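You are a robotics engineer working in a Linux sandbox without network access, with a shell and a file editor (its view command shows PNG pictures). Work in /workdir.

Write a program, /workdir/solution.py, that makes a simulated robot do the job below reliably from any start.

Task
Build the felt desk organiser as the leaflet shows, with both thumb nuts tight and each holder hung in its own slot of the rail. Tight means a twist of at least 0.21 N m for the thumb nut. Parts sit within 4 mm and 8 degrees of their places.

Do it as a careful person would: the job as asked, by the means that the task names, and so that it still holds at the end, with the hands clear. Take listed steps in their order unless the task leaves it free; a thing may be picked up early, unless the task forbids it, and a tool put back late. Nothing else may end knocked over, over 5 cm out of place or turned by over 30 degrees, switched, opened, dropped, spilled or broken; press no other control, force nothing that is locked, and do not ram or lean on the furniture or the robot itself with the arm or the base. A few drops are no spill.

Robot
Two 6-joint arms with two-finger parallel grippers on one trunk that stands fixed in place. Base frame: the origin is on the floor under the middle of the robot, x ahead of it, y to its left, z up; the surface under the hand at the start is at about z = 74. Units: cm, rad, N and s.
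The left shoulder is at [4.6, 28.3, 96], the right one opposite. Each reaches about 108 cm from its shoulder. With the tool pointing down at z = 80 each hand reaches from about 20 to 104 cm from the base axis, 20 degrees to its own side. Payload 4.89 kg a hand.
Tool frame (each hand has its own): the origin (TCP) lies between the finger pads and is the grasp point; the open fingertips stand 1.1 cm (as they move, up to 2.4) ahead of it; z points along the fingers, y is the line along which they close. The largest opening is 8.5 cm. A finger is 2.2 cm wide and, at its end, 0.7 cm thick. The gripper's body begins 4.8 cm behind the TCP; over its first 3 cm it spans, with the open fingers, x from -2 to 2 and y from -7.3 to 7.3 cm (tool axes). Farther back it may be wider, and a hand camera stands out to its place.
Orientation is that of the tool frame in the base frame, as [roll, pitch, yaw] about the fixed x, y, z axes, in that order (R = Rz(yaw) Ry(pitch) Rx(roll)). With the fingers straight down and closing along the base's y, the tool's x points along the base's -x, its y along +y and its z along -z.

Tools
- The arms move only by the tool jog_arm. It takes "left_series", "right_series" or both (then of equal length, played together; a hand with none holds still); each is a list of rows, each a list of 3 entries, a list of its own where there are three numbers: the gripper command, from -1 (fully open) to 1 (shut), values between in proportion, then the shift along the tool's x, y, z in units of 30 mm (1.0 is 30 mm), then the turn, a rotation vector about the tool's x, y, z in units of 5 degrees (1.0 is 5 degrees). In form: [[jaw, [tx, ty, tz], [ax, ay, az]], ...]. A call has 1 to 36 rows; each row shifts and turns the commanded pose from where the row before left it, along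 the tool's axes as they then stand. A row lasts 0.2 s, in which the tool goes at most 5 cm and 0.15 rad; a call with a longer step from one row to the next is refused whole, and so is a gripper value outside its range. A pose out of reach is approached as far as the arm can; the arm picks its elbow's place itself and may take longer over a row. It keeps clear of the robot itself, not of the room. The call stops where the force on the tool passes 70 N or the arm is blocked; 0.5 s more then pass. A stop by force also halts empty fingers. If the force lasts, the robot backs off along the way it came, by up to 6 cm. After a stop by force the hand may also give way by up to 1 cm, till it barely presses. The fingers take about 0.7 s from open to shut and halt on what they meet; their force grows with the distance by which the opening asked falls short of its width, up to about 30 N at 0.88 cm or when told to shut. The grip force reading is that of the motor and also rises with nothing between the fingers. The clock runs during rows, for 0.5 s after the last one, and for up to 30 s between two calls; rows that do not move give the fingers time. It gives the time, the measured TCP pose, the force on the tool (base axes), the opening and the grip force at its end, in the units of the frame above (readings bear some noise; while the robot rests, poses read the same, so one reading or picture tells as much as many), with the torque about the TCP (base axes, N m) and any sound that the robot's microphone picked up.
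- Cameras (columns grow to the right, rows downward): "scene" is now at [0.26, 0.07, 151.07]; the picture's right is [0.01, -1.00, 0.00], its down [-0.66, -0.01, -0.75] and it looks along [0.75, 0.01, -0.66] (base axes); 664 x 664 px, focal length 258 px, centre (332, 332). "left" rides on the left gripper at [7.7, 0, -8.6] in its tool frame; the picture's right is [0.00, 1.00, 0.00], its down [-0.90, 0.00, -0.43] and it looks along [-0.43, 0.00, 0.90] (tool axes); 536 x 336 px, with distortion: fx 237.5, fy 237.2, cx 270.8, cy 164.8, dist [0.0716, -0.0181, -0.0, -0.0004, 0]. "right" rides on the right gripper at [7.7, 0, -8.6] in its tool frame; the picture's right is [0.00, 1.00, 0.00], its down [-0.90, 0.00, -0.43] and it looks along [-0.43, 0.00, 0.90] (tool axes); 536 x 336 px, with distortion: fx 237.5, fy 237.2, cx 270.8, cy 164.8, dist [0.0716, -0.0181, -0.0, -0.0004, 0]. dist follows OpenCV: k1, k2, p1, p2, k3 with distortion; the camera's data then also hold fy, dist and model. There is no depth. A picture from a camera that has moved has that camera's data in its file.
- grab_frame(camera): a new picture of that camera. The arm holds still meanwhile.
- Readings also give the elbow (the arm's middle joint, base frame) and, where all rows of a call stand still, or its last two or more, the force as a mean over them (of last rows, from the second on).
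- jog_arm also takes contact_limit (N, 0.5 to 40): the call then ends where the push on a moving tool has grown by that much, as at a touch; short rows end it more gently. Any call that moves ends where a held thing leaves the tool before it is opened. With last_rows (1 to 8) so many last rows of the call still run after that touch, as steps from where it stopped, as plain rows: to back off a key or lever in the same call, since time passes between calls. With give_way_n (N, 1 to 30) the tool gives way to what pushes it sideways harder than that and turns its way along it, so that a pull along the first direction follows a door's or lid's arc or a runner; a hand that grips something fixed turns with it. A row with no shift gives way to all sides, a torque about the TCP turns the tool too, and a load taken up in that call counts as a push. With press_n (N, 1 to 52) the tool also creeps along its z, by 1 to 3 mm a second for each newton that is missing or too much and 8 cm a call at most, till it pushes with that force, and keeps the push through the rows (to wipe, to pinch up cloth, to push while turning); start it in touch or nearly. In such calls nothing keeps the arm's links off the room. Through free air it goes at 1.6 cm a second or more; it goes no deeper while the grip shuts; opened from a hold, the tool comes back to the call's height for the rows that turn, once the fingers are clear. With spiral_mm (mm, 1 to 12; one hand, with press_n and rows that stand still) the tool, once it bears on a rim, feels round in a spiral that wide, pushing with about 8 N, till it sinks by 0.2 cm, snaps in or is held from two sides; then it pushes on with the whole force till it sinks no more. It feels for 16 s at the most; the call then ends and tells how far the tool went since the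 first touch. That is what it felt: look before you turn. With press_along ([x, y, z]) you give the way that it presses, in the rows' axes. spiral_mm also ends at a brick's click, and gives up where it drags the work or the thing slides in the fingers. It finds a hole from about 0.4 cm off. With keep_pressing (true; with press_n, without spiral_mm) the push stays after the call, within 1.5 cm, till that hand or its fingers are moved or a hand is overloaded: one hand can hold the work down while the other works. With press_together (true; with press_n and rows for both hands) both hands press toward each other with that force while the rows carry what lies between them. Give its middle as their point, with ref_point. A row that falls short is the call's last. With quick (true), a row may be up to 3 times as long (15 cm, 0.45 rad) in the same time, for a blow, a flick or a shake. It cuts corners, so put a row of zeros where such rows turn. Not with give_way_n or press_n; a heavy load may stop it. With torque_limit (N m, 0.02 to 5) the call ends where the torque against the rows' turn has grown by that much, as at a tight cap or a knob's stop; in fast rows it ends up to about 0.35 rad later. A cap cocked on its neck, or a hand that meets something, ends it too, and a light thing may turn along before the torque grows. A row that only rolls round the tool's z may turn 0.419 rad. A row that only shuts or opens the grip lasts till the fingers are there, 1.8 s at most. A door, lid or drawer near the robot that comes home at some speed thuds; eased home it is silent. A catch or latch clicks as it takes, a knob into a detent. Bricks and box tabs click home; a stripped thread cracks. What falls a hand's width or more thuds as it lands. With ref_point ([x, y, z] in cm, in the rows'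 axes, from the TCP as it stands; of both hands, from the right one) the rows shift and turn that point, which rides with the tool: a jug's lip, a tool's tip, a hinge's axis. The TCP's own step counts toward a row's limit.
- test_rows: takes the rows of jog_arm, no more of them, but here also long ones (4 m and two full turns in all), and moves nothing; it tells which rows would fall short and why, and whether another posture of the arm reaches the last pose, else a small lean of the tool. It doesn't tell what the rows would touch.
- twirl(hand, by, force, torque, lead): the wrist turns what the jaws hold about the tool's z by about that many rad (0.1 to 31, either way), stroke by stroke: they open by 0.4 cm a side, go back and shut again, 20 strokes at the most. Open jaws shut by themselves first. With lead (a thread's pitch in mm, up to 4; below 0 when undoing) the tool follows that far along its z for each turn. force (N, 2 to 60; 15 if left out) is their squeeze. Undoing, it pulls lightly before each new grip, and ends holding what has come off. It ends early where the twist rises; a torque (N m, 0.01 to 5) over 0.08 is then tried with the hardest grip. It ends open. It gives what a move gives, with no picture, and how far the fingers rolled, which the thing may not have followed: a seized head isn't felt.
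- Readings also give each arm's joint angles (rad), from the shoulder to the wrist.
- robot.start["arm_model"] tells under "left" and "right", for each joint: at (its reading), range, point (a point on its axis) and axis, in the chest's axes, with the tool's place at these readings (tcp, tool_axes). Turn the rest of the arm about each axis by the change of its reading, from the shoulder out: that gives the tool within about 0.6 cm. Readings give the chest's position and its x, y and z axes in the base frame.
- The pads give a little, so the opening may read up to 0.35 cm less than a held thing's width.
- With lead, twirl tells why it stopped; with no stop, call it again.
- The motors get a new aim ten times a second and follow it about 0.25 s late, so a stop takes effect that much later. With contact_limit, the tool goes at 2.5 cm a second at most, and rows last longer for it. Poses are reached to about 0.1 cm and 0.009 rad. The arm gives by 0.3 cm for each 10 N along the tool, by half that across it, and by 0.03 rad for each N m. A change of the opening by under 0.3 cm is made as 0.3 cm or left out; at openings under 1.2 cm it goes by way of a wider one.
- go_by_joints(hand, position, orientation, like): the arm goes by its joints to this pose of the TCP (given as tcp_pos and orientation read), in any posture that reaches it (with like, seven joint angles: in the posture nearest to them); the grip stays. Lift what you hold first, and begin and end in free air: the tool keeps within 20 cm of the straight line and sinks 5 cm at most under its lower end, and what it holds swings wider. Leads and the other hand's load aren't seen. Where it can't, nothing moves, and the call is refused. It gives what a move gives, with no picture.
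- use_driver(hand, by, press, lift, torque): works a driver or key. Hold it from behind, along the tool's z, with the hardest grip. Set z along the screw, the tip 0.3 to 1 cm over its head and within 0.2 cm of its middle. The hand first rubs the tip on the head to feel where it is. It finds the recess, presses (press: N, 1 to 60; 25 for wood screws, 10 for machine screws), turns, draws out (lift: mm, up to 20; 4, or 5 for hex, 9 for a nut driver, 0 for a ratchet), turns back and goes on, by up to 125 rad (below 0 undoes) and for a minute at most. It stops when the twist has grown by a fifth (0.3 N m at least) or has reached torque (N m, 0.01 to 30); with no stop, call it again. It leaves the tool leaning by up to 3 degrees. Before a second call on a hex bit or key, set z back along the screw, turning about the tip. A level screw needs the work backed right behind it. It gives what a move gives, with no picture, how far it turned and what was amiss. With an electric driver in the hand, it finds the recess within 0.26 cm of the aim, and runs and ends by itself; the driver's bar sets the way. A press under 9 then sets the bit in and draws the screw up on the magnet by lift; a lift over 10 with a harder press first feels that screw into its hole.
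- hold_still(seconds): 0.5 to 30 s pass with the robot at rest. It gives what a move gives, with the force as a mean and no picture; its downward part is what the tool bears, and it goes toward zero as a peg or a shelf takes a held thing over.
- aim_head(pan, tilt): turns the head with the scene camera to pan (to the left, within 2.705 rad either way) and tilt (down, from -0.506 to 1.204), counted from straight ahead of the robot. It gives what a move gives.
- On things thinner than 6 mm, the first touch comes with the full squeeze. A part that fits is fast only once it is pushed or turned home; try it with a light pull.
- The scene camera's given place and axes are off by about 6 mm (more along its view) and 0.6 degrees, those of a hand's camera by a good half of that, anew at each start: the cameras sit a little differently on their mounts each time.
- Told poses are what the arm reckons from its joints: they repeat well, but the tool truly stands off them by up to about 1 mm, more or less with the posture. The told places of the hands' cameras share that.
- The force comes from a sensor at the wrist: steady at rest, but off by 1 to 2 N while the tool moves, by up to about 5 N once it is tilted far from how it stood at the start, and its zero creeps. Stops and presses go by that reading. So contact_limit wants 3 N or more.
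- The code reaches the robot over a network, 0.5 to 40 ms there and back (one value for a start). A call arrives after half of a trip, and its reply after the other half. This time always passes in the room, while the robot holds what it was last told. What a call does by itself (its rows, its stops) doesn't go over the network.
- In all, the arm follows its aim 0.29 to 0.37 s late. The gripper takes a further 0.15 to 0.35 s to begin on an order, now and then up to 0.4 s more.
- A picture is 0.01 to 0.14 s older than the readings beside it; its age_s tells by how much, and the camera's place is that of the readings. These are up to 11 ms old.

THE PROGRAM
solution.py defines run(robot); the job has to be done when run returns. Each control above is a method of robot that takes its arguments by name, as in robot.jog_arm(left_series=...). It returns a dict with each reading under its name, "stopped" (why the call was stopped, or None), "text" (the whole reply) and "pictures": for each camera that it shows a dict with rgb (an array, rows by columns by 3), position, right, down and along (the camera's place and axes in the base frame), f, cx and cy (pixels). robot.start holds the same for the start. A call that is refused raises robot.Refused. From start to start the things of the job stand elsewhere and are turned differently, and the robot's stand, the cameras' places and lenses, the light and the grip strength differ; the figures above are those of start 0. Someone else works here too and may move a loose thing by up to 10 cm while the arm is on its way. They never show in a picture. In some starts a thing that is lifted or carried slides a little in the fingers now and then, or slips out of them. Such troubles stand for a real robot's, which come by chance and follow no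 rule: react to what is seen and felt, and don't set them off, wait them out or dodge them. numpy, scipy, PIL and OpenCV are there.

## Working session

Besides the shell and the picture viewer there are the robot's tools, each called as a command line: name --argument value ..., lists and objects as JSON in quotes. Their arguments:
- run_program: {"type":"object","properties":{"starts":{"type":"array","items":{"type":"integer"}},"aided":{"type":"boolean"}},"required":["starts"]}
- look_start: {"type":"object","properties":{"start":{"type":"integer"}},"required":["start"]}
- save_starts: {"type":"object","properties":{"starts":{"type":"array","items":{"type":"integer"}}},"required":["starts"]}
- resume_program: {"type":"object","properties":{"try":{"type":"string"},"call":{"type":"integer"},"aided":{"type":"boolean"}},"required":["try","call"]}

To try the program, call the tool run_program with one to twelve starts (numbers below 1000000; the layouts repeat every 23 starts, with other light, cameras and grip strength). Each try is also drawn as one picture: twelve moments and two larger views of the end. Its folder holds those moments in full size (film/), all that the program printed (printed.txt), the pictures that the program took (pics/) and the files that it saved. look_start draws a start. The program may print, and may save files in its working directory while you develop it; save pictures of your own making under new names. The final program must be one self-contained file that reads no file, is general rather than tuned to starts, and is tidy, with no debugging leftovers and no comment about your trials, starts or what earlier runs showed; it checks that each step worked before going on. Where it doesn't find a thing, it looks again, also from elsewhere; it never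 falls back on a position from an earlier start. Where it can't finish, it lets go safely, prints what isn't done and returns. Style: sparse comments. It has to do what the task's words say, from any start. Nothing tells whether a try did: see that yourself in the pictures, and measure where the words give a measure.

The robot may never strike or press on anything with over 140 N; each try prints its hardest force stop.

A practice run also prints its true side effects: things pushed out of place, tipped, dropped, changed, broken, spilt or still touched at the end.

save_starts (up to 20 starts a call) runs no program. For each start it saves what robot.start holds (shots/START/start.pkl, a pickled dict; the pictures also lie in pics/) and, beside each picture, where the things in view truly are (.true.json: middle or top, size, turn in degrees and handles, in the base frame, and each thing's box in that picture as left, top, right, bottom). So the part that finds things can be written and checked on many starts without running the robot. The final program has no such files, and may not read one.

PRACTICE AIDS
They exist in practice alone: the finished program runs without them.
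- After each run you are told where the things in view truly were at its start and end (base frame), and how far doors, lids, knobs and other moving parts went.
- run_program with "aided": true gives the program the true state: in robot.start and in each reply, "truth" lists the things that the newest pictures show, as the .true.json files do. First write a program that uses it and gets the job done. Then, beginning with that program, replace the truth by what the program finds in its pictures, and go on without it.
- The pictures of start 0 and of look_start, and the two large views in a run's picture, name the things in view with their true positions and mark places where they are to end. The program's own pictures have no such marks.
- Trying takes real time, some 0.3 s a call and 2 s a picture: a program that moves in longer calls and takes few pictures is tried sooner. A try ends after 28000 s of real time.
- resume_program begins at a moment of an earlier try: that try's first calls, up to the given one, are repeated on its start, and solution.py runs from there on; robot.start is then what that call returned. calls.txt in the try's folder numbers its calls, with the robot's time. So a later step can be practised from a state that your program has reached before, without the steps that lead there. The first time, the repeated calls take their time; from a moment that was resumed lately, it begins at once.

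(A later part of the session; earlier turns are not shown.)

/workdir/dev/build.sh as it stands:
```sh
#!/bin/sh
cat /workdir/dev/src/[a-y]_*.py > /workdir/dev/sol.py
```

```bash
cd /workdir; cat dev/src/d_motion.py dev/src/e_looking.py
```

```text
# Moving

CAMERA = pose((7.69, 0, -8.62), np.array([[0, 1, 0], [-0.9028, 0, -0.4301], [-0.4301, 0, 0.9028]]).T)
TOP = Solids.boxes([(40, 140, -150, 150, TABLE - 10, TABLE)])
LINKS = np.array([[0, 0, 6, 4.2], [0, 0, 6, 4.2], [0, 0, 7, 4.4], [0, 0, 19.6, 5.2]])
REACH = 80.6


class Trouble(Exception):
    """A step did not work; it may be tried again."""


class NoWay(Trouble):
    """There is no clear path or no grasp."""


class Lost(Trouble):
    """A part is not where it was believed to be."""

    def __init__(self, part, how):
        super().__init__(f"the {part.name} {how}")
        part.lost = True


class Arm:
    def __init__(self, name):
        self.name, self.side = name, 1 if name == "left" else -1
        self.shoulder = np.array([6.0, 42.0 * self.side, 96.0])
        self.home = pose((50, 42 * self.side, 110), DOWN)
        self.camera, self.width, self.asked = Camera(), 8.5, 8.5
        self.T = self.aim = self.load = self.free_load = self.part = self.hold = self.span = None
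        self.shunned = []

    def joints(self, T):
        """The arm's plane (radial, normal), the middle wrist axis, and the wrist's root from the shoulder."""
        wrist = T[..., :3, 3] - 24.22 * T[..., :3, 2] - self.shoulder
        span = np.maximum(np.hypot(wrist[..., 0], wrist[..., 1]), 13.4)
        heading = np.arctan2(wrist[..., 1], wrist[..., 0]) + self.side * np.arcsin(13.36 / span)
        radial = np.stack([np.cos(heading), np.sin(heading), 0 * heading], -1)
        normal = np.cross(Z, radial)
        axis = np.cross(T[..., :3, 2], normal)
        return radial, normal, axis, wrist - 9.98 * unit(axis)

    def posture(self, T):
        """How far the arm is stretched, the roll of its last joint, and whether it can take the pose."""
        radial, normal, axis, root = self.joints(T)
        stretch = np.hypot(dot(root, radial), root[..., 2])
        roll = np.arctan2(dot(T[..., :3, 1], axis), -dot(T[..., :3, 0], axis))
        lean = self.side * dot(T[..., :3, 2], normal)
        ok = (stretch < REACH) & (dot(root, radial) > 15) & (abs(roll) < 2.97) & (lean < 0.8) & (lean > -0.94)
        return stretch, roll, ok

    def links(self, T):
        radial, normal, axis, root = self.joints(T)
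        axis, out = unit(axis), dot(root, radial)
        stretch = np.clip(np.hypot(out, root[..., 2]), 5, 81.6)
        rise = np.arctan2(root[..., 2], out) + np.arccos((42.5 ** 2 + stretch ** 2 - 39.2 ** 2) / (85 * stretch))
        elbow = 42.5 * (np.cos(rise)[..., None] * radial + np.sin(rise)[..., None] * Z) - 0.7 * self.side * normal
        end = root + 12.66 * self.side * normal
        parts = [(T[..., :3, 3] - 20 * T[..., :3, 2] - self.shoulder, T[..., :3, 2], axis),
                 (root + 4 * axis, axis, normal), (root + 7 * self.side * normal, normal, axis),
                 ((end + elbow) / 2, unit(end - elbow), normal)]
        return Solids(np.stack([pose(self.shoulder + p, np.stack([x, np.cross(z, x), z], -1))
                                for p, z, x in parts], -3), LINKS)

    def solids(self, T=None, loaded=True):
        T = self.T if T is None else T
        solids = self.links(T) + hand_solids(self.width).at(T)
        return solids + self.part.shape.solids.at(T @ self.hold) if self.part and loaded else solids

    def grip(self, part, grasp, width):
        self.part, self.hold, self.span, part.shots = part, inv(grasp), width, []
        if width < 1:
            part.form = SQUEEZED.get(part.name, part.shape)

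    def release(self):
        part, self.part = self.part, None
        if part:
            part.form = part.shape
        return part

    def is_home(self):
        return apart(self.T, self.home)[0] < 3

    def can_follow(self, path):
        _, roll, ok = self.posture(path)
        return ok[1:].all() and abs(np.diff(roll)).max() < 1

    def swing(self, A, B, long_way, bulge):
        """A path from A to B that turns about the vertical and keeps within reach."""
        x, y, z, w = Rotation.from_matrix(B[:3, :3] @ A[:3, :3].T).as_quat()
        yaw = (2 * np.arctan2(z, w) + np.pi) % (2 * np.pi) - np.pi
        yaw -= long_way * np.sign(yaw) * 2 * np.pi
        lean = rotvec(rot(-yaw * Z) @ B[:3, :3] @ A[:3, :3].T)
        t = np.linspace(0, 1, 4 + int((apart(A, B)[0] + 2 * norm(bulge)) / 1.6 + 12 * (abs(yaw) + norm(lean))))[:, None]
        path = pose(A[:3, 3] * (1 - t) + B[:3, 3] * t + np.sin(np.pi * t) * bulge,
                    rot(t * yaw * Z) @ rot(t * lean) @ A[:3, :3])
        path[1:-1] = self.pulled_in(path[1:-1], max(REACH - 1.5, *self.posture(np.array([A, B]))[0]))
        return path

    def pulled_in(self, T, limit=REACH - 0.7):
        for _ in range(3):
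            T = pose(-self.joints(T)[0] * np.maximum(self.posture(T)[0] - limit, 0)[..., None]) @ T
        return T

    def routes(self, goal, obstacles, room):
        """Clear paths to the goal as their legs: up, across and down. Short ones that carry over the table lead."""
        start_gap, goal_gap = self.solids(np.array([self.T, goal])).gap(obstacles)
        rises, known = (0, 3, 6, 10, 15, 21, 28), {}

        def upright(T, rise, gap):
            if (id(T), rise) not in known:
                path = straight(T, self.pulled_in(pose(rise * Z) @ T) if rise else T)
                clear = self.can_follow(path) and self.solids(path).gap(obstacles).min() > min(gap - 0.12, 0.8)
                known[id(T), rise] = path if clear or not rise else None
            return known[id(T), rise]

        bulges = np.array([(0, 0, 0), (-10, 0, 0), (-20, 0, 0), (-12, 14, 0), (-12, -14, 0), (-32, 0, 0),
                           (6, 0, 0)])
        choices = sorted(product(rises, rises, (0, 1), bulges),
                         key=lambda c: c[0] + c[1] + 25 * c[2] + 1.2 * norm(c[3]))
        detours = [(*RNG.choice(rises[:6], 2), RNG.random() < 0.2, RNG.normal((0, 0, 3), (12, 12, 4))) for _ in range(900)]
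        passes = [(1.8, 4, choices), (0.9, 4, choices), (0.9, 4, detours[:150])] * bool(self.part)
        passes += [(1.8, 0, choices), (0.7, 0, choices), (0.7, 0, detours)]
        for margin, inland, (first, last, long_way, bulge) in ((*p[:2], c) for p in passes for c in p[2]):
            up, down = upright(self.T, first, start_gap), upright(goal, last, goal_gap)
            if up is None or down is None:
                continue
            path = self.swing(up[-1], down[-1], long_way, bulge)
            if inland:
                border = room(place(path @ self.hold, self.part.shape.middle))
                if border.min() < min(inland, border[0] - 1, border[-1] - 1):
                    continue
            if not self.can_follow(path) or self.solids(path[::5]).gap(obstacles).min() < min(start_gap, goal_gap, 0.5):
                continue
            steps = np.arange(len(path))
            needed = np.minimum(margin, np.minimum(start_gap - 0.05 + 0.3 * steps + first,
                                                   goal_gap - 0.05 + 0.3 * steps[::-1] + last))
            if (self.solids(path).gap(obstacles) > needed).all():
                yield [leg for leg, needed in ((up, first), (path, True), (down[::-1], last)) if needed]

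    def rows(self, poses):
        steps = inv(poses[:-1]) @ poses[1:]
        return [[1 - self.asked / 4.25, (T[:3, 3] / 3).tolist(), (np.degrees(rotvec(T)) / 5).tolist()] for T in steps]


def timed(start, legs, pace):
    """A pose for each row along the legs, each leg eased at both ends; pace is in cm a row."""
    poses = [start[None]]
    for leg in legs:
        leg = np.concatenate([poses[-1][-1:], leg[1:]])
        distance, angle = apart(leg[:-1], leg[1:])
        done = np.r_[0, np.cumsum(np.maximum(distance / pace, angle / min(7.5, 2.5 * pace)) + 1e-6)]
        t = np.linspace(0, 1, int(1.4 * done[-1]) + 2)[1:]
        at = np.interp((t - 0.4 * np.sin(2 * np.pi * t) / (2 * np.pi)) * done[-1], done, np.arange(len(leg)))
        i = np.minimum(at.astype(int), len(leg) - 2)
        poses.append(between(leg[i], leg[i + 1], at - i))
    return np.concatenate(poses)


class Workbench:
    """The robot and what it believes about the things on the table."""

    def __init__(self, robot):
        self.robot = robot
        self.left, self.right = self.arms = Arm("left"), Arm("right")
        self.parts = {name: Thing(name, shape) for name, shape in SHAPES.items()}
        self.base = self.parts["base"]
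        self.fixtures, self.table, self.bare, self.misses = [], None, None, 0
        self.read(robot.start, True)

    def other(self, arm):
        return self.right if arm is self.left else self.left

    def free_arms(self):
        return [arm for arm in self.arms if not arm.part]

    def things(self, *but):
        """Everything with a known pose; what is mounted counts as part of the base."""
        return [t for t in self.fixtures + list(self.parts.values())
                if not t.lost and t not in but and t not in self.base.mounted]

    def holder(self, part):
        return next((arm for arm in self.arms if arm.part is part), None)

    def obstacles(self, arm, *but):
        return TOP + solids_of(self.things(arm.part, *but)) + self.other(arm).solids(loaded=False)

    def room(self, points):
        """How far points are from the table's edge."""
        cells = np.clip(((points[..., :2] - CORNER[:2]) / CELL).round().astype(int), 0, CELLS[:2] - 1)
        return self.bare[cells[..., 0], cells[..., 1]]

    def read(self, reply, anew=False):
        """Takes in a reply. After a stop the robot aims at the pose that it has."""
        for arm in self.arms:
            R = Rotation.from_euler("xyz", reply[arm.name + "_orientation"]).as_matrix()
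            arm.T, arm.width = pose(reply[arm.name + "_tcp_pos"], R), reply[arm.name + "_opening"]
            arm.load = np.r_[reply[arm.name + "_ft_force"], reply[arm.name + "_moment"]]
            if anew or reply["stopped"]:
                arm.aim = arm.T
            if arm.part:
                arm.part.T = arm.T @ arm.hold
        for arm in self.arms:
            if arm.part and arm.width < arm.asked + 0.07:
                raise Lost(arm.release(), f"slipped out of the {arm.name} hand")
        return reply

    def jog(self, paths, **limits):
        """Moves one or both arms by the steps between poses, and tells why they were stopped."""
        for i in range(0, max(map(len, paths.values())) - 1, 36):
            pieces = {arm: path[i:i + 37] for arm, path in paths.items()}
            reply = self.robot.jog_arm(**{arm.name + "_series": arm.rows(p) for arm, p in pieces.items()}, **limits)
            for arm, piece in pieces.items():
                arm.aim = arm.aim @ inv(piece[0]) @ piece[-1]
            if self.read(reply)["stopped"]:
                return reply["stopped"]
            for arm in paths:
                distance, angle = apart(arm.aim, arm.T)
                if distance > 1.5 or angle > 5:
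                    orientation = Rotation.from_matrix(arm.T[:3, :3]).as_euler("xyz")
                    self.read(self.robot.go_by_joints(hand=arm.name, position=arm.T[:3, 3].tolist(),
                                                      orientation=orientation.tolist()), True)
                    return "it fell short"
        return None

    def glide(self, arm, goal, pace=1.5, **limits):
        return self.jog({arm: timed(arm.T, [straight(arm.T, goal)], pace)}, **limits)

    def feel(self, arm):
        """The steady force and moment on the hand."""
        self.read(self.robot.hold_still(seconds=1.0))
        return arm.load

    def jaws(self, arm, width):
        arm.asked = float(np.clip(width, 0, 8.5))
        self.jog({arm: np.array([arm.T, arm.T])})

    def find_way(self, arm, goal, tries):
        """A path that is clear of the things and that the robot says it can follow, or None."""
        for legs in islice(arm.routes(goal, self.obstacles(arm), self.room), tries):
            path = timed(arm.aim, legs, 3.2 if arm.part else 4.4)
            rows = arm.rows(path[np.linspace(0, len(path) - 1, min(len(path), 37)).astype(int)])
            if "fall short" not in self.robot.test_rows(**{arm.name + "_series": rows})["text"]:
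                return path
        return None

    def travel(self, arm, goal, insist=True):
        distance, angle = apart(arm.T, goal)
        if distance < 0.5 and angle < 1.5:
            return
        other, path = self.other(arm), self.find_way(arm, goal, 25 if insist else 4)
        for idle in (other, arm):
            if path is None and insist and not idle.part and goal is not arm.home and not idle.is_home():
                self.withdraw(idle)
                path = self.find_way(arm, goal, 25)
        stopped = "it has no clear way" if path is None else self.jog({arm: path})
        if stopped:
            arm.shunned += [goal] * insist
            raise NoWay(f"the {arm.name} arm did not get there: {stopped}")

    def withdraw(self, arm):
        self.travel(arm, arm.home)

    def make_room(self, arm):
        if not self.other(arm).part:
            self.withdraw(self.other(arm))


# Looking

OVERVIEW = [(62, 5, 113, 10, 10), (80, 2, 113, 0, 12), (82, 28, 112, -15, 3), (86, 30, 112, -135, 4),
            (84, 36, 110, -85, 8), (62, 30, 113, -5, 8)]
UNSEEN = fixture_shape([(58, 135, -90, 70, TABLE, TABLE + 20)])
IN_FINGERS = np.array([0.4, 0.06, 0.4, 0.006, 0.04, 0.006])
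SETTLED = np.array([0.3, 0.3, 0.001, 1e-4, 1e-4, 0.01])
PUSHED = np.array([0.6, 0.6, 0.001, 1e-4, 1e-4, 0.015])
PLAUSIBLE = 0.33


def insight(cameras, edge_sets, blockers):
    """How well each camera pose would tell where the edge sets are, relative to each other."""
    doubt = np.zeros((len(cameras), 3, 3))
    for edges in edge_sets:
        edges = edges[::1 + len(edges) // 150]
        for i, T in enumerate(cameras):
            rays = edges[:, :3] - T[:3, 3]
            x, y, z = (rays @ T[:3, :3]).T
            ok = (z > 5) & (abs(x) < z) & (y > -0.62 * z) & (y < np.where(abs(x) < 0.2 * z, 0.4, 0.1) * z)
            if ok.any():
                ok[ok] = ~blockers.hide(edges[ok, :3], T[:3, 3])
            across = np.cross(edges[ok, 3:6], unit(rays[ok]))
            distance = norm(rays[ok], axis=1).mean() if ok.any() else 99
            doubt[i] += (EYE + 12 * inv(across.T @ across + 0.01 * EYE)) * distance ** 2
    way = unit(edge_sets[0][:, :3].mean(0) - cameras[:, :3, 3])
    return inv(doubt + 3e4 * way[:, :, None] * way[:, None])


class Lookout(Workbench):
    """Finds the things and keeps their poses up to date."""

    def shoot(self, arm):
        picture = self.robot.grab_frame(camera=arm.name)["pictures"][arm.name]
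        return Shot(picture, arm.camera, hand_solids(arm.width)[:-1].at(arm.T) + self.other(arm).solids(loaded=False))

    def look_from(self, arm, T, insist=True):
        """A list with the shot from a tool pose, empty if the arm cannot get there."""
        if arm.asked < 8 and (arm.links(arm.T) + hand_solids(8.5).at(arm.T)).gap(self.obstacles(arm)) > 1:
            self.jaws(arm, 8.5)
        try:
            self.travel(arm, T, insist)
        except NoWay:
            return []
        return [self.shoot(arm)]

    def viewpoints(self, arm, target, distances, keep_out):
        """The free tool poses from which the arm's camera looks at a point."""
        heading, dip, distance, roll = np.array(list(product(range(0, 360, 15), (10, 22, 35, 50, 65, 82), distances,
                                                             (0, 180)))).T
        R = about(Z, heading) @ about(Y, dip - 64.5) @ DOWN @ CAMERA[:3, :3] @ about(Z, roll)
        tools = pose(target - R[:, :, 2] * distance[:, None], R @ about(X, -9)) @ inv(CAMERA)
        stretch, roll, ok = arm.posture(tools)
        tools = tools[ok & (stretch < REACH - 1) & (abs(roll) < 2.7) & (tools[:, 2, 2] < -0.3)]
        return tools[(arm.links(tools) + hand_solids(8.5).at(tools)).gap(self.obstacles(arm) + keep_out) > 2.2]

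    def look_around(self, arm, edge_sets, count, distances, keep_out=NOTHING, height_weight=0.6):
        """Shots by one arm from the places that together show the edge sets best."""
        tools = self.viewpoints(arm, edge_sets[0][:, :3].mean(0), distances, keep_out)
        gain = insight(tools @ CAMERA, edge_sets, solids_of(self.things()) + self.other(arm).solids(loaded=False))
        gain *= np.exp(RNG.normal(size=(len(gain), 1, 1)) * 0.3 * min(self.misses, 2))
        shots, known = [], 1e-5 * EYE
        for _ in range(count + 5):
            if len(shots) == count or not len(tools):
                break
            distance, angle = apart(tools, arm.T)
            to_come = 2e-4 * (count - len(shots) > 1) * EYE
            doubt = np.einsum("nii,i->n", inv(known + gain + to_come), (1, 1, height_weight))
            best = np.argmin(doubt * (1 + distance / 250 + angle / 500))
            shot = self.look_from(arm, tools[best], False)
            shots, known = shots + shot, known + gain[best] * len(shot)
            distance, angle = apart(tools, tools[best])
            fresh = (distance > 7) | (angle > 90) & (not shot)
            tools, gain = tools[fresh], gain[fresh]
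        return shots

    def close_ups(self, edges, count=2, distances=(19, 26)):
        """Shots of some edges by the free arm that is nearest to them, or else by the other."""
        shots = []
        for arm in sorted(self.free_arms(), key=lambda a: norm(a.shoulder - edges[:, :3].mean(0))):
            if len(shots) < count:
                self.make_room(arm)
                shots += self.look_around(arm, [edges], count - len(shots), distances)
        return shots

    def overview(self):
        shots = []
        for arm in self.free_arms():
            self.make_room(arm)
            for x, y, z, heading, tilt in OVERVIEW:
                R = about(Z, heading * arm.side) @ about(Y, -tilt) @ DOWN
                shots += self.look_from(arm, arm.pulled_in(pose((x, arm.side * (y + 4) - 4, z) - R @ CAMERA[:3, 3], R)))
        return shots

    def others(self, *but):
        return solids_of(self.things(*but))

    def calibrate(self, shots):
        found = [part for part in self.parts.values() if not part.lost]
        doubts = [doubt_of(part) + (0, 0, 0.5 * (7 < part.shape.radius < 16), 0, 0, 0) for part in found]
        adjust(found, doubts, shots, solids_of(self.fixtures), (5, 4, 3, 2, 2), True, True)

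    def survey(self):
        """Finds every part, the fixtures and the bare places of the table."""
        self.fixtures = [Thing("unseen", UNSEEN, pose())]
        shots = self.overview()
        space = Space(shots)
        self.table = space.table
        self.fixtures = [Thing("leaflet", LEAFLET, T) for T in space.leaflets()]
        plain = [p for p in self.parts.values() if p is self.base or p.shape.colour in HUES]
        for group in (plain, [p for p in self.parts.values() if p not in plain]):
            for part in group:
                value, part.T = search(part.shape, space, self.things())
                part.lost = value < 0.2
            self.calibrate(shots)
            for part in group:
                if not part.lost:
                    part.T = polish(part.shape, [part.T], shots, self.others(part))[1]
            self.calibrate(shots)
            space.project()
        for part in self.parts.values():
            part.shots = [] if part.lost else best_shots(part, shots)
            if part.lost or merit(part, part.shots, self.others(part)) < SURE and self.confirm(part) < 0.45:
                with suppress(Lost):
                    self.locate(part, shots)
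        self.note_fixtures(space)

    def note_fixtures(self, space):
        """Adds the holders that the posts and panels stand in, and whatever else is not bare table."""
        first, second, panel = (self.parts[name] for name in ("first post", "second post", "narrow panel"))
        if all(not post.lost and post.lowest() > TABLE + 1 for post in (first, second)):
            a, b = first.T[:2, 3], second.T[:2, 3]
            T = pose((*(a + b) / 2, TABLE), rot(np.arctan2(*(b - a)[::-1]) * Z))
            self.fixtures.append(Thing("peg holder", PEG_HOLDER, T))
        if not panel.lost and panel.lowest() > TABLE + 0.3:
            T = pose((*panel.centre()[:2], TABLE), rot(np.arctan2(*panel.T[1::-1, 0]) * Z))
            self.fixtures.append(Thing("slotted holder", SLOTTED_HOLDER, T))
        known = np.zeros(self.table.shape, np.uint8)
        for corners in solids_of(self.things()).corners():
            cv2.fillConvexPoly(known, cv2.convexHull(np.int32((corners[:, 1::-1] - CORNER[1::-1]) / CELL + 0.5)), 1)
        seen = space.seen.reshape(CELLS)[..., 0] > 2
        odd = (space.ground("wood") < 0.2) & seen & ~np.bool_(cv2.dilate(known, np.ones((11, 11))))
        odd = cv2.morphologyEx(odd * cv2.erode(self.table, np.ones((7, 7))), cv2.MORPH_OPEN, np.ones((3, 3)))
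        for outline in cv2.findContours(odd, cv2.RETR_EXTERNAL, cv2.CHAIN_APPROX_SIMPLE)[0]:
            middle, (a, b), angle = cv2.minAreaRect(np.float32(outline[..., ::-1] * CELL + CORNER[:2]))
            if middle[0] < 104:
                shape = fixture_shape([(-a / 2 - 0.3, a / 2 + 0.3, -b / 2 - 0.3, b / 2 + 0.3, 0, 2.5)])
                self.fixtures.append(Thing("stranger", shape, pose((*middle, TABLE), about(Z, angle))))
        self.bare = cv2.distanceTransform(np.uint8(self.table * seen), cv2.DIST_L2, 5) * CELL

    def confirm(self, part, leaning=False):
        """Looks closely at where the part is thought to be, and gives the merit of its pose."""
        shots = self.close_ups(part.edges(), 2, (19, 26) if part.shape.radius < 10 else (24, 31))
        if not shots:
            return 0.0
        part.shots = shots + part.shots
        part.move(polish(part.shape, [part.T], best_shots(part, part.shots, 4) + shots, self.others(part), leaning)[1])
        return merit(part, shots, self.others(part))

    def locate(self, part, shots=()):
        """Looks for a part around its last place, then over the whole table."""
        shots, tried, best = list(shots), [], (0.0, part.T)
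        for wide, enough in ((False, 0.45), (True, 0.42), (True, 0.37)):
            if wide:
                shots = shots[-14:] + self.overview()
            elif not shots:
                around = ring(*part.centre()[:2], TABLE + 2, 9, 40)
                shots = self.close_ups(np.vstack([around, line(around[0, :3], around[0, :3] + 3 * Z)]), 4, (32,))
            space = Space(shots, self.table)
            for leaning in (False, True):
                value, T = search(part.shape, space, self.things(part), leaning) if best[0] < SURE else (0, None)
                if value > PLAUSIBLE and is_new(part.shape, T, tried, 0.5, 8):
                    tried.append(T)
                    part.move(T)
                    part.lost, part.shots = False, best_shots(part, shots)
                    best = max(best, (self.confirm(part, leaning), part.T, part.shots), key=lambda found: found[0])
            part.lost = best[0] < enough
            if not part.lost:
                part.move(best[1])
                part.shots = best[2]
                return
        part.searches += 1
        raise Lost(part, "was not found")

    def spread(self, part):
        """The likely errors of a part's pose: it slides between the pads that hold it, or else keeps its place."""
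        arm = self.holder(part)
        if not arm:
            return np.diag(np.minimum(doubt_of(part), (0.15, 0.15, 0.06, *[0.1 / max(part.shape.radius, 5)] * 3)))
        R = arm.T[:3, :3]
        spread = block_diag(R, R)
        spread[:3, 3:] = np.cross(R.T, part.centre() - place(arm.T, 1.5 * Z)).T
        return spread * IN_FINGERS

    def follow(self, thing, spread, shots):
        """Moves the thing's pose to where the shots show it, near its last place; tells whether they do."""
        seen, T = track(thing, spread, shots, self.others(thing))
        if seen < 0.45 and len(shots) > 1:
            farther = track(thing, 3 * spread, shots, self.others(thing))
            seen, T = farther if farther[0] > seen + 0.08 else (seen, T)
        if seen > PLAUSIBLE:
            thing.move(T)
        return seen > PLAUSIBLE

    def refit(self, part, shots, with_base=False, doubt=None):
        """Corrects the pose of a part that is about where it is believed to be; tells whether it was seen."""
        arm, base, before = self.holder(part), self.base, self.base.T
        if with_base and not self.follow(base, np.diag(PUSHED), shots):
            raise Lost(base, "is not where it was")
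        if not arm:
            part.move(base.T @ inv(before) @ part.T)
        spread = self.spread(part) if doubt is None else np.diag(doubt)
        if not self.follow(part, spread, shots):
            return False
        if with_base:
            adjust([part, base], [spread @ spread.T, SETTLED], shots, self.others(part, base), (3, 2, 1.5, 1.5),
                   shake=True, careful=True)
        if arm:
            arm.hold = inv(arm.T) @ part.T
        return True
```

```bash
cd /workdir; cat dev/src/f_handling.py; cat dev/z_debug.py; cat dev/x_bar.py; cat dev/dbg.sh; cat tools/sag.py
```

```text
# Handling

NEVER, BACK, SPARE = np.inf, 5.0, 0.8
MEETING = np.array([66.0, 0.0, 100.0])
LEANS = pose(R=about(X, np.array([0, -9, 9])))


def strain(arm, tools):
    stretch, roll, ok = arm.posture(tools)
    cost = 2.5 * (1 + tools[..., 2, 2]) + 1.5 * ramp(stretch, REACH - 3, REACH) + ramp(abs(roll), 2.5, 2.97)
    for T in arm.shunned:
        cost += 4 * (norm(tools[..., :3, 3] - T[:3, 3], axis=-1) < 11) * ramp(dot(tools[..., :3, :3], T[:3, :3]).sum(-1), 2.6, 3)
    return np.where(ok & (tools[..., 2, 2] < 0.3), cost, NEVER)


def effort(arm, grasps, way, obstacles, cost=0.0, lean=LEANS[0]):
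    """For each grasp, how awkward it is to take the part along a way and to reach or leave it at the way's end."""
    tools = way[:, None] @ grasps.T @ lean
    tools = np.concatenate([tools, tools[-1:] @ pose(-BACK * Z)])
    cost = cost + strain(arm, tools).max(0)
    which = np.flatnonzero(cost < NEVER)
    if len(which):
        low = grasps.hands(which, SPARE).at(tools[-2, which]).lowest() < TABLE + 0.1
        cost[which[low]], which = NEVER, which[~low]
    if len(which):
        hands = grasps.hands(which, SPARE).at(tools[:, which])
        gap = np.minimum(hands.gap(obstacles, 1.0), arm.links(tools[:, which]).gap(obstacles + TOP, 2.0) - 1).min(0)
        cost[which] += np.where(gap > -0.3, 2.5 * ramp(gap, 1.0, 0.1) ** 2 + 24 * ramp(gap, 0.15, -0.3), NEVER)
    return cost


def lowered(T, height=3.0):
    return pose(np.outer((height, 0), Z)) @ T


def fetching(arms, part, obstacles):
    """The effort to pick a part up, by lean, arm and grasp. A small part lines itself up with a leaning hand."""
    leans = zip((0, 8, 8), LEANS[:3 if part.shape.radius < 7 else 1])
    return np.array([[effort(arm, part.shape.grasps, lowered(part.T), obstacles, fee, lean) for arm in arms]
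                     for fee, lean in leans])


class Plan:
    """Finds how to get a part to one of some goals: at once, by setting it down, or from hand to hand."""

    def __init__(self, bench, part, ways, allowed=None, keep_out=None):
        self.bench, self.part, self.arms, self.ways = bench, part, bench.arms, ways
        self.obstacles, grasps, holder = bench.others(part), part.shape.grasps, bench.holder(part)
        if holder:
            grasps = Grasps([(grasps.T, grasps.width, grasps.poor), (inv(holder.hold)[None], [holder.span], [0.0])])
            self.start = np.full((2, len(grasps.T)), NEVER)
            self.start[self.arms.index(holder), -1] = 0
        else:
            efforts = fetching(self.arms, part, self.obstacles)
            self.start, self.leans = efforts.min(0), dict(zip(self.arms, efforts.argmin(0)))
        self.grasps, self.keep_out = grasps, keep_out
        barred = np.where(allowed(grasps.T), 0, NEVER) if allowed else 0
        self.ends = np.array([[effort(arm, grasps, way, keep_out or self.obstacles, barred) for way in ways]
                              or [np.zeros(len(grasps.T))] for arm in self.arms])
        self.holding = np.tile(grasps.poor, (2, 1))
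        if holder:
            self.holding[self.arms.index(bench.other(holder)), -1] = NEVER
        self.cost, self.step = self.best_step(must_rest=keep_out is not None)

    def best_step(self, must_rest):
        """The cost of the best plan and its first step: arm, grasp, what to do, and where."""
        finish = self.ends.min(1) + self.holding
        total = self.start + finish
        a, g = np.unravel_index(total.argmin(), total.shape)
        best = NEVER if must_rest else total[a, g], (self.arms[a], g, "mount", self.ends[a, :, g].argmin())
        if best[0] < 8.5 or self.start.min() == NEVER:
            return best
        best = min(best, self.by_table(finish, must_rest), key=lambda option: option[0])
        if best[0] > 14 and not must_rest:
            best = min(best, self.by_hand(finish), key=lambda option: option[0])
        return best

    def resting_places(self):
        shape, bench = self.part.shape, self.bench
        spots = np.c_[np.mgrid[63:92:1.5, -50:46:1.5].reshape(2, -1).T, np.full(20 * 64, TABLE)]
        crowd = self.obstacles + self.keep_out if self.keep_out else self.obstacles
        space = Solids.boxes([(0, 0, 0, 0, 0, 12)]).at(pose(spots)).gap(crowd, 9.0)
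        worth = np.minimum(space, 1.5 * bench.room(spots)) - 0.03 * norm(spots - self.part.centre(), axis=1)
        left, right = (arm.posture(pose(spots + 5 * Z, DOWN))[0] < REACH - 3 for arm in self.arms)
        places, turns = [], about(Z, np.arange(0, 360, 30 if shape.radius < 10 else 15))
        for zone in (left & right, left, right) * 2 + (left & right,):
            spot = spots[np.where(zone, worth, -NEVER).argmax()]
            worth[norm(spots - spot, axis=1) < 8] = -NEVER
            places.append(pose(spot, turns)[:, None] @ shape.rests)
        kinds = np.tile(np.arange(len(shape.rests)), sum(map(len, places)))
        places = np.concatenate(places).reshape(-1, 4, 4)
        ok = (shape.solids.at(places).gap(crowd) > 1.5) & (bench.room(carry(places, shape.corners)).min(1) > 1.5)
        return places[ok], kinds[ok]

    def by_table(self, finish, must_rest):
        places, kinds = self.resting_places()
        if not len(places):
            return NEVER, None
        grasps, shape = self.grasps, self.part.shape
        above = grasps.hands(slice(None), SPARE).at(shape.rests[:, None] @ grasps.T).lowest() > 0.1
        j, g = np.nonzero(above[kinds])
        at = np.full((2, len(places), len(grasps.T)), NEVER, np.float32)
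        at[:, j, g] = [strain(arm, places[j] @ grasps.T[g]) for arm in self.arms]
        fee = 3 + 0.3 * (place(places, shape.weight_at)[:, 2] - TABLE) + 0.01 * apart(places, self.part.T)[0]
        crowd = self.obstacles + self.keep_out if must_rest else self.obstacles
        checked = set()
        while len(checked) < 150:
            stages, onward = [], finish
            for _ in range(3):
                later = fee + (at + onward[:, None]).min((0, 2))
                stages.append((onward, later))
                onward = np.minimum(finish, self.holding + (at + later[:, None]).min(1))
            via = at + later[:, None]
            total = self.start + self.holding + via.min(1)
            a, g = np.unravel_index(total.argmin(), total.shape)
            if total[a, g] == NEVER:
                break
            chain = [via[a, :, g].argmin()]
            for (onward, _), (_, later) in zip(stages[::-1], stages[-2::-1]):
                b, h = np.unravel_index((at[:, chain[-1]] + onward).argmin(), onward.shape)
                if onward[b, h] < finish[b, h]:
                    chain.append((at[b, :, h] + later).argmin())
            if checked.issuperset(chain):
                return total[a, g], (self.arms[a], g, "set down", places[chain[0]])
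            for j in set(chain) - checked:
                at[:, j] = [effort(arm, grasps, lowered(places[j]), crowd) for arm in self.arms]
                checked.add(j)
        return NEVER, None

    def by_hand(self, finish):
        grasps, shape, best = self.grasps, self.part.shape, (NEVER, None)
        R = Rotation.random(500, random_state=RNG).as_matrix()
        meetings = pose(MEETING - R @ shape.middle, R)
        for a, (giver, taker) in enumerate((self.arms, self.arms[::-1])):
            before, after = self.start[a] + self.holding[a], finish[1 - a]
            gs, hs = (i[cost[i] < NEVER] for cost in (before, after)
                      for i in [np.argsort(cost + RNG.uniform(0, 1.5, len(cost)))[:70]])
            if not len(gs) or not len(hs):
                continue
            hands = grasps.hands(hs, SPARE).at(grasps.T[hs] @ pose(np.outer((0, -2.5, -BACK), Z))[:, None])
            gaps = np.array([hands.gap(hand_solids(grasps.width[g], SPARE).at(grasps.T[g]), 1.0).min(0) for g in gs])
            pairs = before[gs, None] + after[hs] + np.where(gaps > 0.2, 2.5 * ramp(gaps, 1.0, 0.2), NEVER)
            give, take = meetings[:, None] @ grasps.T[gs], meetings[:, None] @ grasps.T[hs]
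            total = 4 + pairs + 0.5 * (strain(giver, give)[:, :, None] + strain(taker, take)[:, None])
            for index in np.argsort(total, axis=None)[:3000:6]:
                m, g, h = np.unravel_index(index, total.shape)
                if total[m, g, h] >= best[0]:
                    break
                busy = giver.links(give[m, g]) + hand_solids(grasps.width[gs[g]]).at(give[m, g])
                tools = take[m, h] @ pose(np.outer((0, -10), Z))
                reaching = taker.links(tools) + hand_solids(8.5)[-3:].at(tools)
                room = self.obstacles + TOP
                if strain(taker, tools).max() < NEVER and min(reaching.gap(busy + room).min(), busy.gap(room)) > 2:
                    best = total[m, g, h], (giver, gs[g], "hand over", (meetings[m], hs[h]))
        return best


class Handler(Lookout):
    """Takes, sets down and hands over parts."""

    def settle(self, arm, goal, within, point=(0, 0, 0)):
        """Creeps on till a point in the tool's frame is where the goal has it."""
        for _ in range(3):
            distance, angle = apart(arm.T, goal, point)
            if distance < within and angle < 6 * within:
                return
            stopped = self.glide(arm, goal, 0.6, contact_limit=8)
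            if stopped:
                raise Trouble(f"the {arm.name} hand met something: {stopped}")

    def take(self, arm, part, grasp, width):
        giver = self.holder(part)
        self.make_room(arm)
        obstacles, around = self.obstacles(arm), self.others(part) + self.other(arm).solids(loaded=False)
        tools = part.T @ grasp @ pose(np.outer((10, 8, 6.5, BACK), -Z))
        gaps = (arm.links(tools) + hand_solids(width, SPARE).at(tools)).gap(obstacles)
        self.travel(arm, tools[np.argmax(arm.posture(tools)[2] * np.minimum(gaps, 1.0))])
        way = straight(arm.T, part.T @ grasp)
        hands = {spare: hand_solids(width + spare).at(way) for spare in (3, 2, 1.4, SPARE)}
        gaps = {spare: min(h.gap(around).min(), h.lowest().min() - TABLE + 0.45, 0.5) for spare, h in hands.items()}
        self.jaws(arm, width + max(gaps, key=gaps.get))
        self.inspect(arm, part)
        self.glide(arm, part.T @ grasp @ pose(-min(BACK, apart(arm.T, part.T @ grasp)[0]) * Z))
        stopped = self.glide(arm, part.T @ grasp, 0.6, contact_limit=6)
        before = part.T
        if stopped or not self.refit(part, [self.shoot(arm)]) or apart(before, part.T, part.shape.middle)[0] > 0.7:
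            self.miss(arm, part, "was not where the fingers came down")
        self.settle(arm, part.T @ grasp, 0.12)
        arm.free_load = arm.load
        self.jaws(arm, width - 0.85)
        if not width - 0.45 < arm.width < width + 0.25:
            self.jaws(arm, width + SPARE)
            self.miss(arm, part, "was not gripped as planned")
        if giver:
            self.let_go(giver)
        arm.grip(part, grasp, width)

    def miss(self, arm, part, how):
        arm.shunned.append(arm.T)
        self.back_off(arm)
        raise Trouble(f"the {part.name} {how}") if self.holder(part) else Lost(part, how)

    def inspect(self, arm, part):
        """Checks from just above the part that it is there and is not lying some other way round."""
        shot = self.shoot(arm)
        if not self.refit(part, [shot]) and not self.holder(part):
            raise Lost(part, "is not where it was")
        if part.shots:
            shots, others = best_shots(part, part.shots, 4) + [shot, shot], self.others(part)
            doubt = doubt_of(part)
            value, T = polish(part.shape, [part.T], shots, others, doubt is FREE)
            if is_new(part.shape, T, [part.T], 1.5, 20) and value > best_fit(part.shape, [part.T], shots, others)[0][0]:
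                part.T, part.shots = T, part.shots + [shot]
                raise Trouble(f"the {part.name} lies another way round")

    def back_off(self, arm):
        goal = arm.T @ pose(-BACK * Z)
        self.glide(arm, goal if arm.posture(goal)[2] else arm.pulled_in(goal), 1.0)

    def let_go(self, arm):
        arm.release()
        self.jaws(arm, arm.span + SPARE)
        self.back_off(arm)

    def lift(self, arm):
        """Draws the held part clear of its surroundings, straight up if that is free."""
        obstacles, heights = self.obstacles(arm), np.arange(0, 24, 0.5)
        aside = about(Z, np.arange(0, 360, 30)) @ X
        best = None
        for way in [Z, -arm.T[:3, 2], *unit(aside + Z), *unit(aside + 0.2 * Z)]:
            path = pose(np.outer(heights, way)) @ arm.T
            gaps = np.where(arm.posture(path)[2], arm.solids(path).gap(obstacles), -NEVER)
            end = np.argmax((gaps > 1.2) | (np.roll(gaps, -1) == -NEVER))
            if end == 0 and gaps[0] > 1.2:
                return
            worth = min(gaps[:end + 1].min() - min(gaps[0], 0) + 0.3, 0) + min(gaps[end] - 0.3, 0)
            if best is None or worth > best[0]:
                best = worth, path[end]
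        self.draw_out(arm, best[1])

    def draw_out(self, arm, goal):
        """Pulls gently at the held part; one that sticks is put back and let go, lest it take something along."""
        start, part = arm.T, arm.part
        if self.glide(arm, goal, 0.6, contact_limit=9):
            self.glide(arm, start, 0.6, contact_limit=12)
            self.let_go(arm)
            arm.shunned.append(start)
            raise Lost(part, "did not come free")

    def set_down(self, arm, T):
        part = arm.part
        self.travel(arm, pose(2 * Z) @ T @ inv(arm.hold))
        self.refit(part, [self.shoot(arm)])
        self.glide(arm, pose(0.6 * Z) @ T @ inv(arm.hold), 0.6, contact_limit=4)
        self.glide(arm, pose(-0.3 * Z) @ T @ inv(arm.hold), 0.12, contact_limit=4)
        part.T = at_height(part.shape, levelled(part.shape, part.T)[0], 0)
        self.let_go(arm)

    def put_aside(self, arm):
        """Sets the held part down anywhere, to be looked for afresh."""
        part = arm.part
        self.advance(Plan(self, part, [], keep_out=NOTHING))
        part.lost = True

    def advance(self, plan):
        """Does the plan's first step, short of mounting; returns the arm if the part is now ready for that."""
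        if plan.cost == NEVER:
            raise NoWay(f"no way to handle the {plan.part.name}")
        (arm, g, action, where), part, grasps = plan.step, plan.part, plan.grasps
        if not arm.part:
            self.take(arm, part, grasps.T[g] @ LEANS[plan.leans[arm][g]], grasps.width[g])
            arm.hold = inv(grasps.T[g])
        if action == "mount":
            return arm
        self.lift(arm)
        if action == "set down":
            self.set_down(arm, where)
        else:
            self.withdraw(self.other(arm))
            self.travel(arm, where[0] @ inv(arm.hold))
            self.take(self.other(arm), part, grasps.T[where[1]], grasps.width[where[1]])
        return None


# ---- development only ----
import re, pickle, traceback, time, builtins
RESUME = None
LIMIT = 1500
LOG = open("log.txt", "w") if __name__ != "sol" else None
TN={'organiser base':('base',(0,-1.85,9.05)),'wide felt panel':('wide panel',(0,0,3.6)),'narrow felt panel':('narrow panel',(0,0,2.5)),'slotted rail':('rail',(0,-.38,1.2)),'top bar':('top bar',(0,0,.5)),
 'pen cup':('pen cup',(0,-1.7,3.75)),'clip dish':('clip dish',(0,-1.6,1.6)),'marker pocket':('marker pocket',(0,-1.02,2.75)),'cable hook':('cable hook',(0,-1.3,2.5)),'grooved post':('post',(.4,0,7.65)),'thumb nut':('nut',(0,0,.8))}
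def r_(v, n=2): return np.round(np.asarray(v, float), n).tolist()
class Proxy:
    def __init__(s, robot): s.r, s.n, s.start, s.Refused, s.truth, s.clock = robot, 0, robot.start, robot.Refused, None, 0
    def __getattr__(s, name):
        def call(**k):
            if s.n > LIMIT: raise RuntimeError("call limit")
            o = getattr(s.r, name)(**k)
            if name == "test_rows":
                s.n += 1
                if "fall short" in o["text"]: LOG.write(f"  {s.n} TEST " + re.sub(r"(\d+, )+", "..", o["text"])[:200] + "\n")
                return o
            s.text = o["text"]; s.n += 1; s.clock = o.get("clock", s.clock)
            if name == "grab_frame": s.truth = o.get("truth"); return o
            who = [f.name for f in traceback.extract_stack()[:-1] if f.name not in ("jog", "call", "persist", "build", "run", "w", "advance", "mount", "<module>", "glide", "_run_code")][-2:]
            hs = [h for h in ("left", "right") if h + "_series" in k or k.get("hand") == h or name == "hold_still" and o[h + "_opening"] < 8]
            LOG.write(f"  {s.n} t{s.clock:.0f} {'/'.join(who)} " + " ".join(f"{h[0]} p{r_(o[h+'_tcp_pos'])} F{r_(o[h+'_ft_force'],1)} M{r_(o[h+'_moment'])} w{o[h+'_opening']}" for h in hs)
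                      + (f" STOP {o['stopped']}" if o["stopped"] else "") + (f" HEARD {o['heard']}" if o.get("heard") else "") + "\n"); LOG.flush()
            if name == "twirl": LOG.write("TWIRL " + " | ".join(l for l in o["text"].split("\n") if not l.startswith(("left_", "right_", "chest", "head"))) + "\n")
            return o
        return call
def log(*a):
    LOG.write(f"# {PROXY.n} " + " ".join(map(str, a)) + "\n"); LOG.flush()
def print(*a):
    log("PRINT", *a); builtins.print(PROXY.n, *a)
def vs_truth(part):
    out = ""
    key = part.name.split()[-1] if part.shape in (POST, NUT) else part.name
    c = [(t, place(part.T, TN[t["name"]][1]) - t["centre"]) for t in PROXY.truth or [] if TN.get(t["name"], [0])[0] == key]
    if c:
        t, e = min(c, key=lambda x: norm(x[1]))
        out = f" err{r_(e)} yaw{np.degrees(np.arctan2(part.T[1,0],part.T[0,0])):.1f}/{t['yaw']} tilt{np.degrees(np.arccos(min(1,part.T[2,2]))):.1f}/{t['tilt']}"
    return out
def overlay(shots, things, others, centre, name, size):
    ims = []
    for shot in shots[-6:]:
        half = int(np.clip(size * 237 / norm(shot.eye - centre), 40, 170)); sc = 200 / half
        o = shot.project(np.array([centre], float))[0][0].round() - half
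        im = cv2.warpAffine((255 * (shot.image / 255) ** .7).astype("uint8"), np.array([[sc, 0, -o[0] * sc], [0, sc, -o[1] * sc]], float), (400, 400), flags=cv2.INTER_CUBIC)
        for t in things:
            for f in sightings(t, [shot], others + solids_of([x for x in things if x is not t]), 1.5):
                for q, off, g in zip((f.uv - o) * sc, f.offset, f.strength):
                    cv2.circle(im, (int(q[0] * 16), int(q[1] * 16)), 16, (0, 255, 0) if g > 6 and abs(off) < .8 else (255, 0, 255), -1, cv2.LINE_AA, 4)
        ims.append(im[::-1, ::-1] if shot.R[2, 1] > 0 else im)
    if ims: cv2.imwrite(f"ov_{PROXY.n:04d}_{name.replace(' ', '_')}.jpg", np.hstack(ims)[:, :, ::-1])
def state(s):
    return dict(n=PROXY.n, parts={n: (p.T, p.lost) for n, p in s.parts.items()}, mounted=[p.name for p in s.base.mounted], table=s.table, bare=None if s.bare is None else s.bare.astype("f2"), site=s.site, tight=[p.name for p in s.tight],
                fixtures=[(t.name, t.T, [tuple(np.c_[t.shape.corners.min(0), t.shape.corners.max(0)].ravel())]) for t in s.fixtures],
                arms=[(a.camera.error, a.camera.wood, a.asked, a.part and a.part.name, a.hold, a.span, a.T, a.width) for a in s.arms])
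def record(s, kind, part, shots, **more):
    for h in shots:
        if not hasattr(h, "png"): h.png = cv2.imencode(".png", h.image.astype("uint8"))[1]
    pickle.dump(dict(state(s), part=part.name, truth=PROXY.truth, shots=[(h.told, h.png, h.focal, h.centre, h.lens, h.camera is s.right.camera, h.wood, h.arms.T, h.arms.size) for h in shots], **more), open(f"{kind}_{PROXY.n:04d}.pkl", "wb"))
SEEN, _track = [], track
def track(*a):
    r = _track(*a); SEEN.append(r[0]); return r
class Debug(Builder):
    def is_caught(s, arm):
        r = super().is_caught(arm); log("caught", r, r_(s.offset(arm.part)[0])); return r
    def refit(s, part, shots, with_base=False, doubt=None):
        T0, B0 = part.T, s.base.T
        record(s, "refit", part, shots, with_base=with_base, doubt=doubt)
        SEEN.clear()
        v = super().refit(part, shots, with_base, doubt)
        extra = f" base moved {r_(s.base.T[:3,3]-B0[:3,3])} {apart(B0,s.base.T)[1]:.2f}deg{vs_truth(s.base)} off {r_(s.offset(part)[0])} {s.offset(part)[1]:.1f}" if with_base else ""
        log(f"refit {part.name} n{len(shots)} seen {r_(SEEN)} moved {r_(part.centre()-place(T0,part.shape.middle))} {apart(T0,part.T)[1]:.1f}deg{vs_truth(part)}{extra}")
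        overlay(shots, [part] + [s.base] * with_base, s.others(part, *[s.base] * with_base), part.centre(), part.name, part.shape.radius + 3)
        return v
    def jog(s, paths, **k):
        r = super().jog(paths, **k)
        if r == "it fell short":
            for a, p in paths.items(): log("SHORT", a.name, r_(p[-1][:3, 3]), r_(a.T[:3, 3]), r_(a.posture(p[-1])[:2]), "")
        return r
    def confirm(s, part, leaning=False):
        T0 = part.T
        ok = super().confirm(part, leaning)
        record(s, "confirm", part, part.shots[:8], leaning=leaning, T0=T0)
        log(f"confirm {part.name} {ok:.2f} leaning {leaning} at {r_(part.centre(),1)} merit {merit(part, part.shots[:2], s.others(part)):.2f}{vs_truth(part)}")
        overlay(part.shots[:2], [part], s.others(part), part.centre(), "c_" + part.name, part.shape.radius + 3)
        return ok
    def advance(s, plan):
        if plan.step:
            arm, g, act, _ = plan.step; T = plan.part.T @ plan.grasps.T[g]
            log(f"plan {plan.part.name} {arm.name} {act} cost {plan.cost:.1f} tool z{r_(T[:3,2])} x{r_(T[:3,0])} at {r_(plan.grasps.T[g][:3,3],1)}")
        return super().advance(plan)
    def survey(s):
        if RESUME:
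            st = pickle.load(open(RESUME, "rb")); PROXY.n = 0
            for n, (T, lost) in st["parts"].items(): s.parts[n].T, s.parts[n].lost = T, lost
            s.base.mounted = [s.parts[n] for n in st["mounted"]]; s.tight = {s.parts[n] for n in st.get("tight", ["first nut", "second nut"])}
            s.fixtures = [Thing(n, {"leaflet": LEAFLET, "peg holder": PEG_HOLDER, "slotted holder": SLOTTED_HOLDER}.get(n) or fixture_shape(b), T) for n, T, b in st["fixtures"]]
            s.table, s.bare, s.site = st["table"], st["bare"], st["site"]
            for a, (e, w, asked, part, hold, span, *_) in zip(s.arms, st["arms"]):
                a.camera.error, a.camera.wood, a.asked, a.part, a.hold, a.span = e, w, asked, s.parts.get(part), hold, span
            return
        super().survey()
        log("survey", [(t.name, r_(t.centre(), 0)) for t in s.fixtures], [r_(a.camera.error, 3) for a in s.arms])
        for p in s.parts.values(): log(f"  {p.name} {r_(p.centre(),1)} merit {merit(p, p.shots, s.others(p)):.2f}{vs_truth(p)}")
    def persist(s, step, *needed):
        def w():
            pickle.dump(state(s), open(f"st_{PROXY.n:04d}.pkl", "wb"))
            return step()
        return super().persist(w, *needed)
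_Builder, _run = Builder, run
def run(robot):
    global PROXY, Builder
    PROXY, Builder = Proxy(robot), Debug
    t0, c0 = time.time(), time.process_time()
    try: _run(PROXY)
    except Exception: log(traceback.format_exc()); builtins.print(traceback.format_exc()[-900:])
    builtins.print(f"calls {PROXY.n} clock {PROXY.clock:.0f} wall {time.time()-t0:.0f} cpu {time.process_time()-c0:.0f} MB {__import__('resource').getrusage(0).ru_maxrss//1024}")

def wiggle(s, arm, ax=0.13, ay=0.2, depth=0.3, lift=0.08):
    t = np.arange(37)
    shifts = np.c_[ax * np.sin(2 * np.pi * t / 18), ay * np.sin(2 * np.pi * t / 7.2), lift * (t > 0) - (lift + depth) * t / 36]
    return s.jog({arm: pose(shifts @ s.base.T[:3, :3].T) @ arm.T}, contact_limit=15)
def probe(s):
    s.survey()
    part = s.parts["top bar"]; plan = s.plan(part); arm = s.advance(plan)
    T0 = arm.T; R = s.base.T[:3, :3]; z0 = T0[2, 3]
    def at(x, y, z, yaw=0): return nudged(T0, np.r_[R @ (x, y, z), 0, 0, yaw], T0[:3, 3])
    def drop(x, y, yaw=0):
        s.glide(arm, pose((z0 + 0.3 - arm.T[2, 3]) * Z) @ arm.T, 0.3)
        s.glide(arm, at(x, y, 0.3, yaw), 0.3); s.glide(arm, at(x, y, 0.3, yaw), 0.3)
        F0 = s.feel(arm); p = R.T @ (arm.T[:3, 3] - T0[:3, 3])
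        st = s.glide(arm, pose(-0.65 * Z) @ arm.T, 0.12, contact_limit=3)
        F = s.feel(arm)
        log("DROP", x, y, yaw, "at", r_(p), "F0", r_(F0[:3] @ R, 1), r_(F0[3:] @ R), "-> z", r_(arm.T[2, 3] - z0), "F", r_(F[:3] @ R, 1), r_(F[3:] @ R), bool(st))
        return st or abs((F - F0)[3:] @ R[:, 1]) > 0.15
    for x, y, yaw in [(0, 0, 0), (0, -.1, 0), (0, -.2, 0), (0, -.3, 0), (0, -.4, 0), (0, .1, 0), (.15, -.15, 0), (-.15, -.15, 0), (.25, -.15, 0), (-.25, -.15, 0), (0, -.15, .008), (0, -.15, -.008), (0.15, 0, 0), (-0.15, -0.3, 0)]:
        if drop(x, y, yaw):
            st = wiggle(s, arm); F = s.feel(arm)
            z1 = arm.T[2, 3] - z0
            st2 = s.glide(arm, pose((z0 - 0.6 - arm.T[2, 3]) * Z) @ arm.T, 0.12, contact_limit=3); F2 = s.feel(arm)
            log("   WIG", bool(st), r_(z1), r_(F[:3] @ R, 1), r_(F[3:] @ R), "then", bool(st2), r_(arm.T[2, 3] - z0), r_(F2[:3] @ R, 1), r_(F2[3:] @ R))
    s.refit(part, s.watch(arm, part, 1), True)
Debug.build = probe
Debug.let_be = lambda s: None
#!/bin/sh
# dbg.sh [state.pkl] : development build into solution.py
sh /workdir/dev/build.sh; cat /workdir/dev/sol.py /workdir/dev/z_debug.py > /workdir/solution.py
[ -n "$1" ] && sed -i "s|^RESUME = None|RESUME = '/workdir/runs/$1'|" /workdir/solution.py
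python -m py_compile /workdir/solution.py
import sys,glob,pickle
names=['wide felt panel','slotted rail','narrow felt panel','cable hook','marker pocket','clip dish','pen cup']
for r in sys.argv[1:]:
    print(r); last=None; cur={}
    for f in sorted(glob.glob(f'/workdir/runs/{r}/refit_*.pkl')):
        st=pickle.load(open(f,'rb'))
        if 'rail' not in st['mounted']: continue
        for t in st['truth'] or []:
            if t['name'] in names and t['centre'][2]>78.5: cur[t['name']]=(t['centre'][2],t['tilt'])
        row=[cur.get(n) for n in names[:3]]
        if row!=last or st['with_base'] and st['doubt'] is not None: print('  ',f[-8:-4],f"{st['part']:14s}",'rel' if st['doubt'] is not None else '   ',' '.join(f'{v[0]}/{v[1]}' for v in (cur.get(n) for n in names) if v))
        last=row
```

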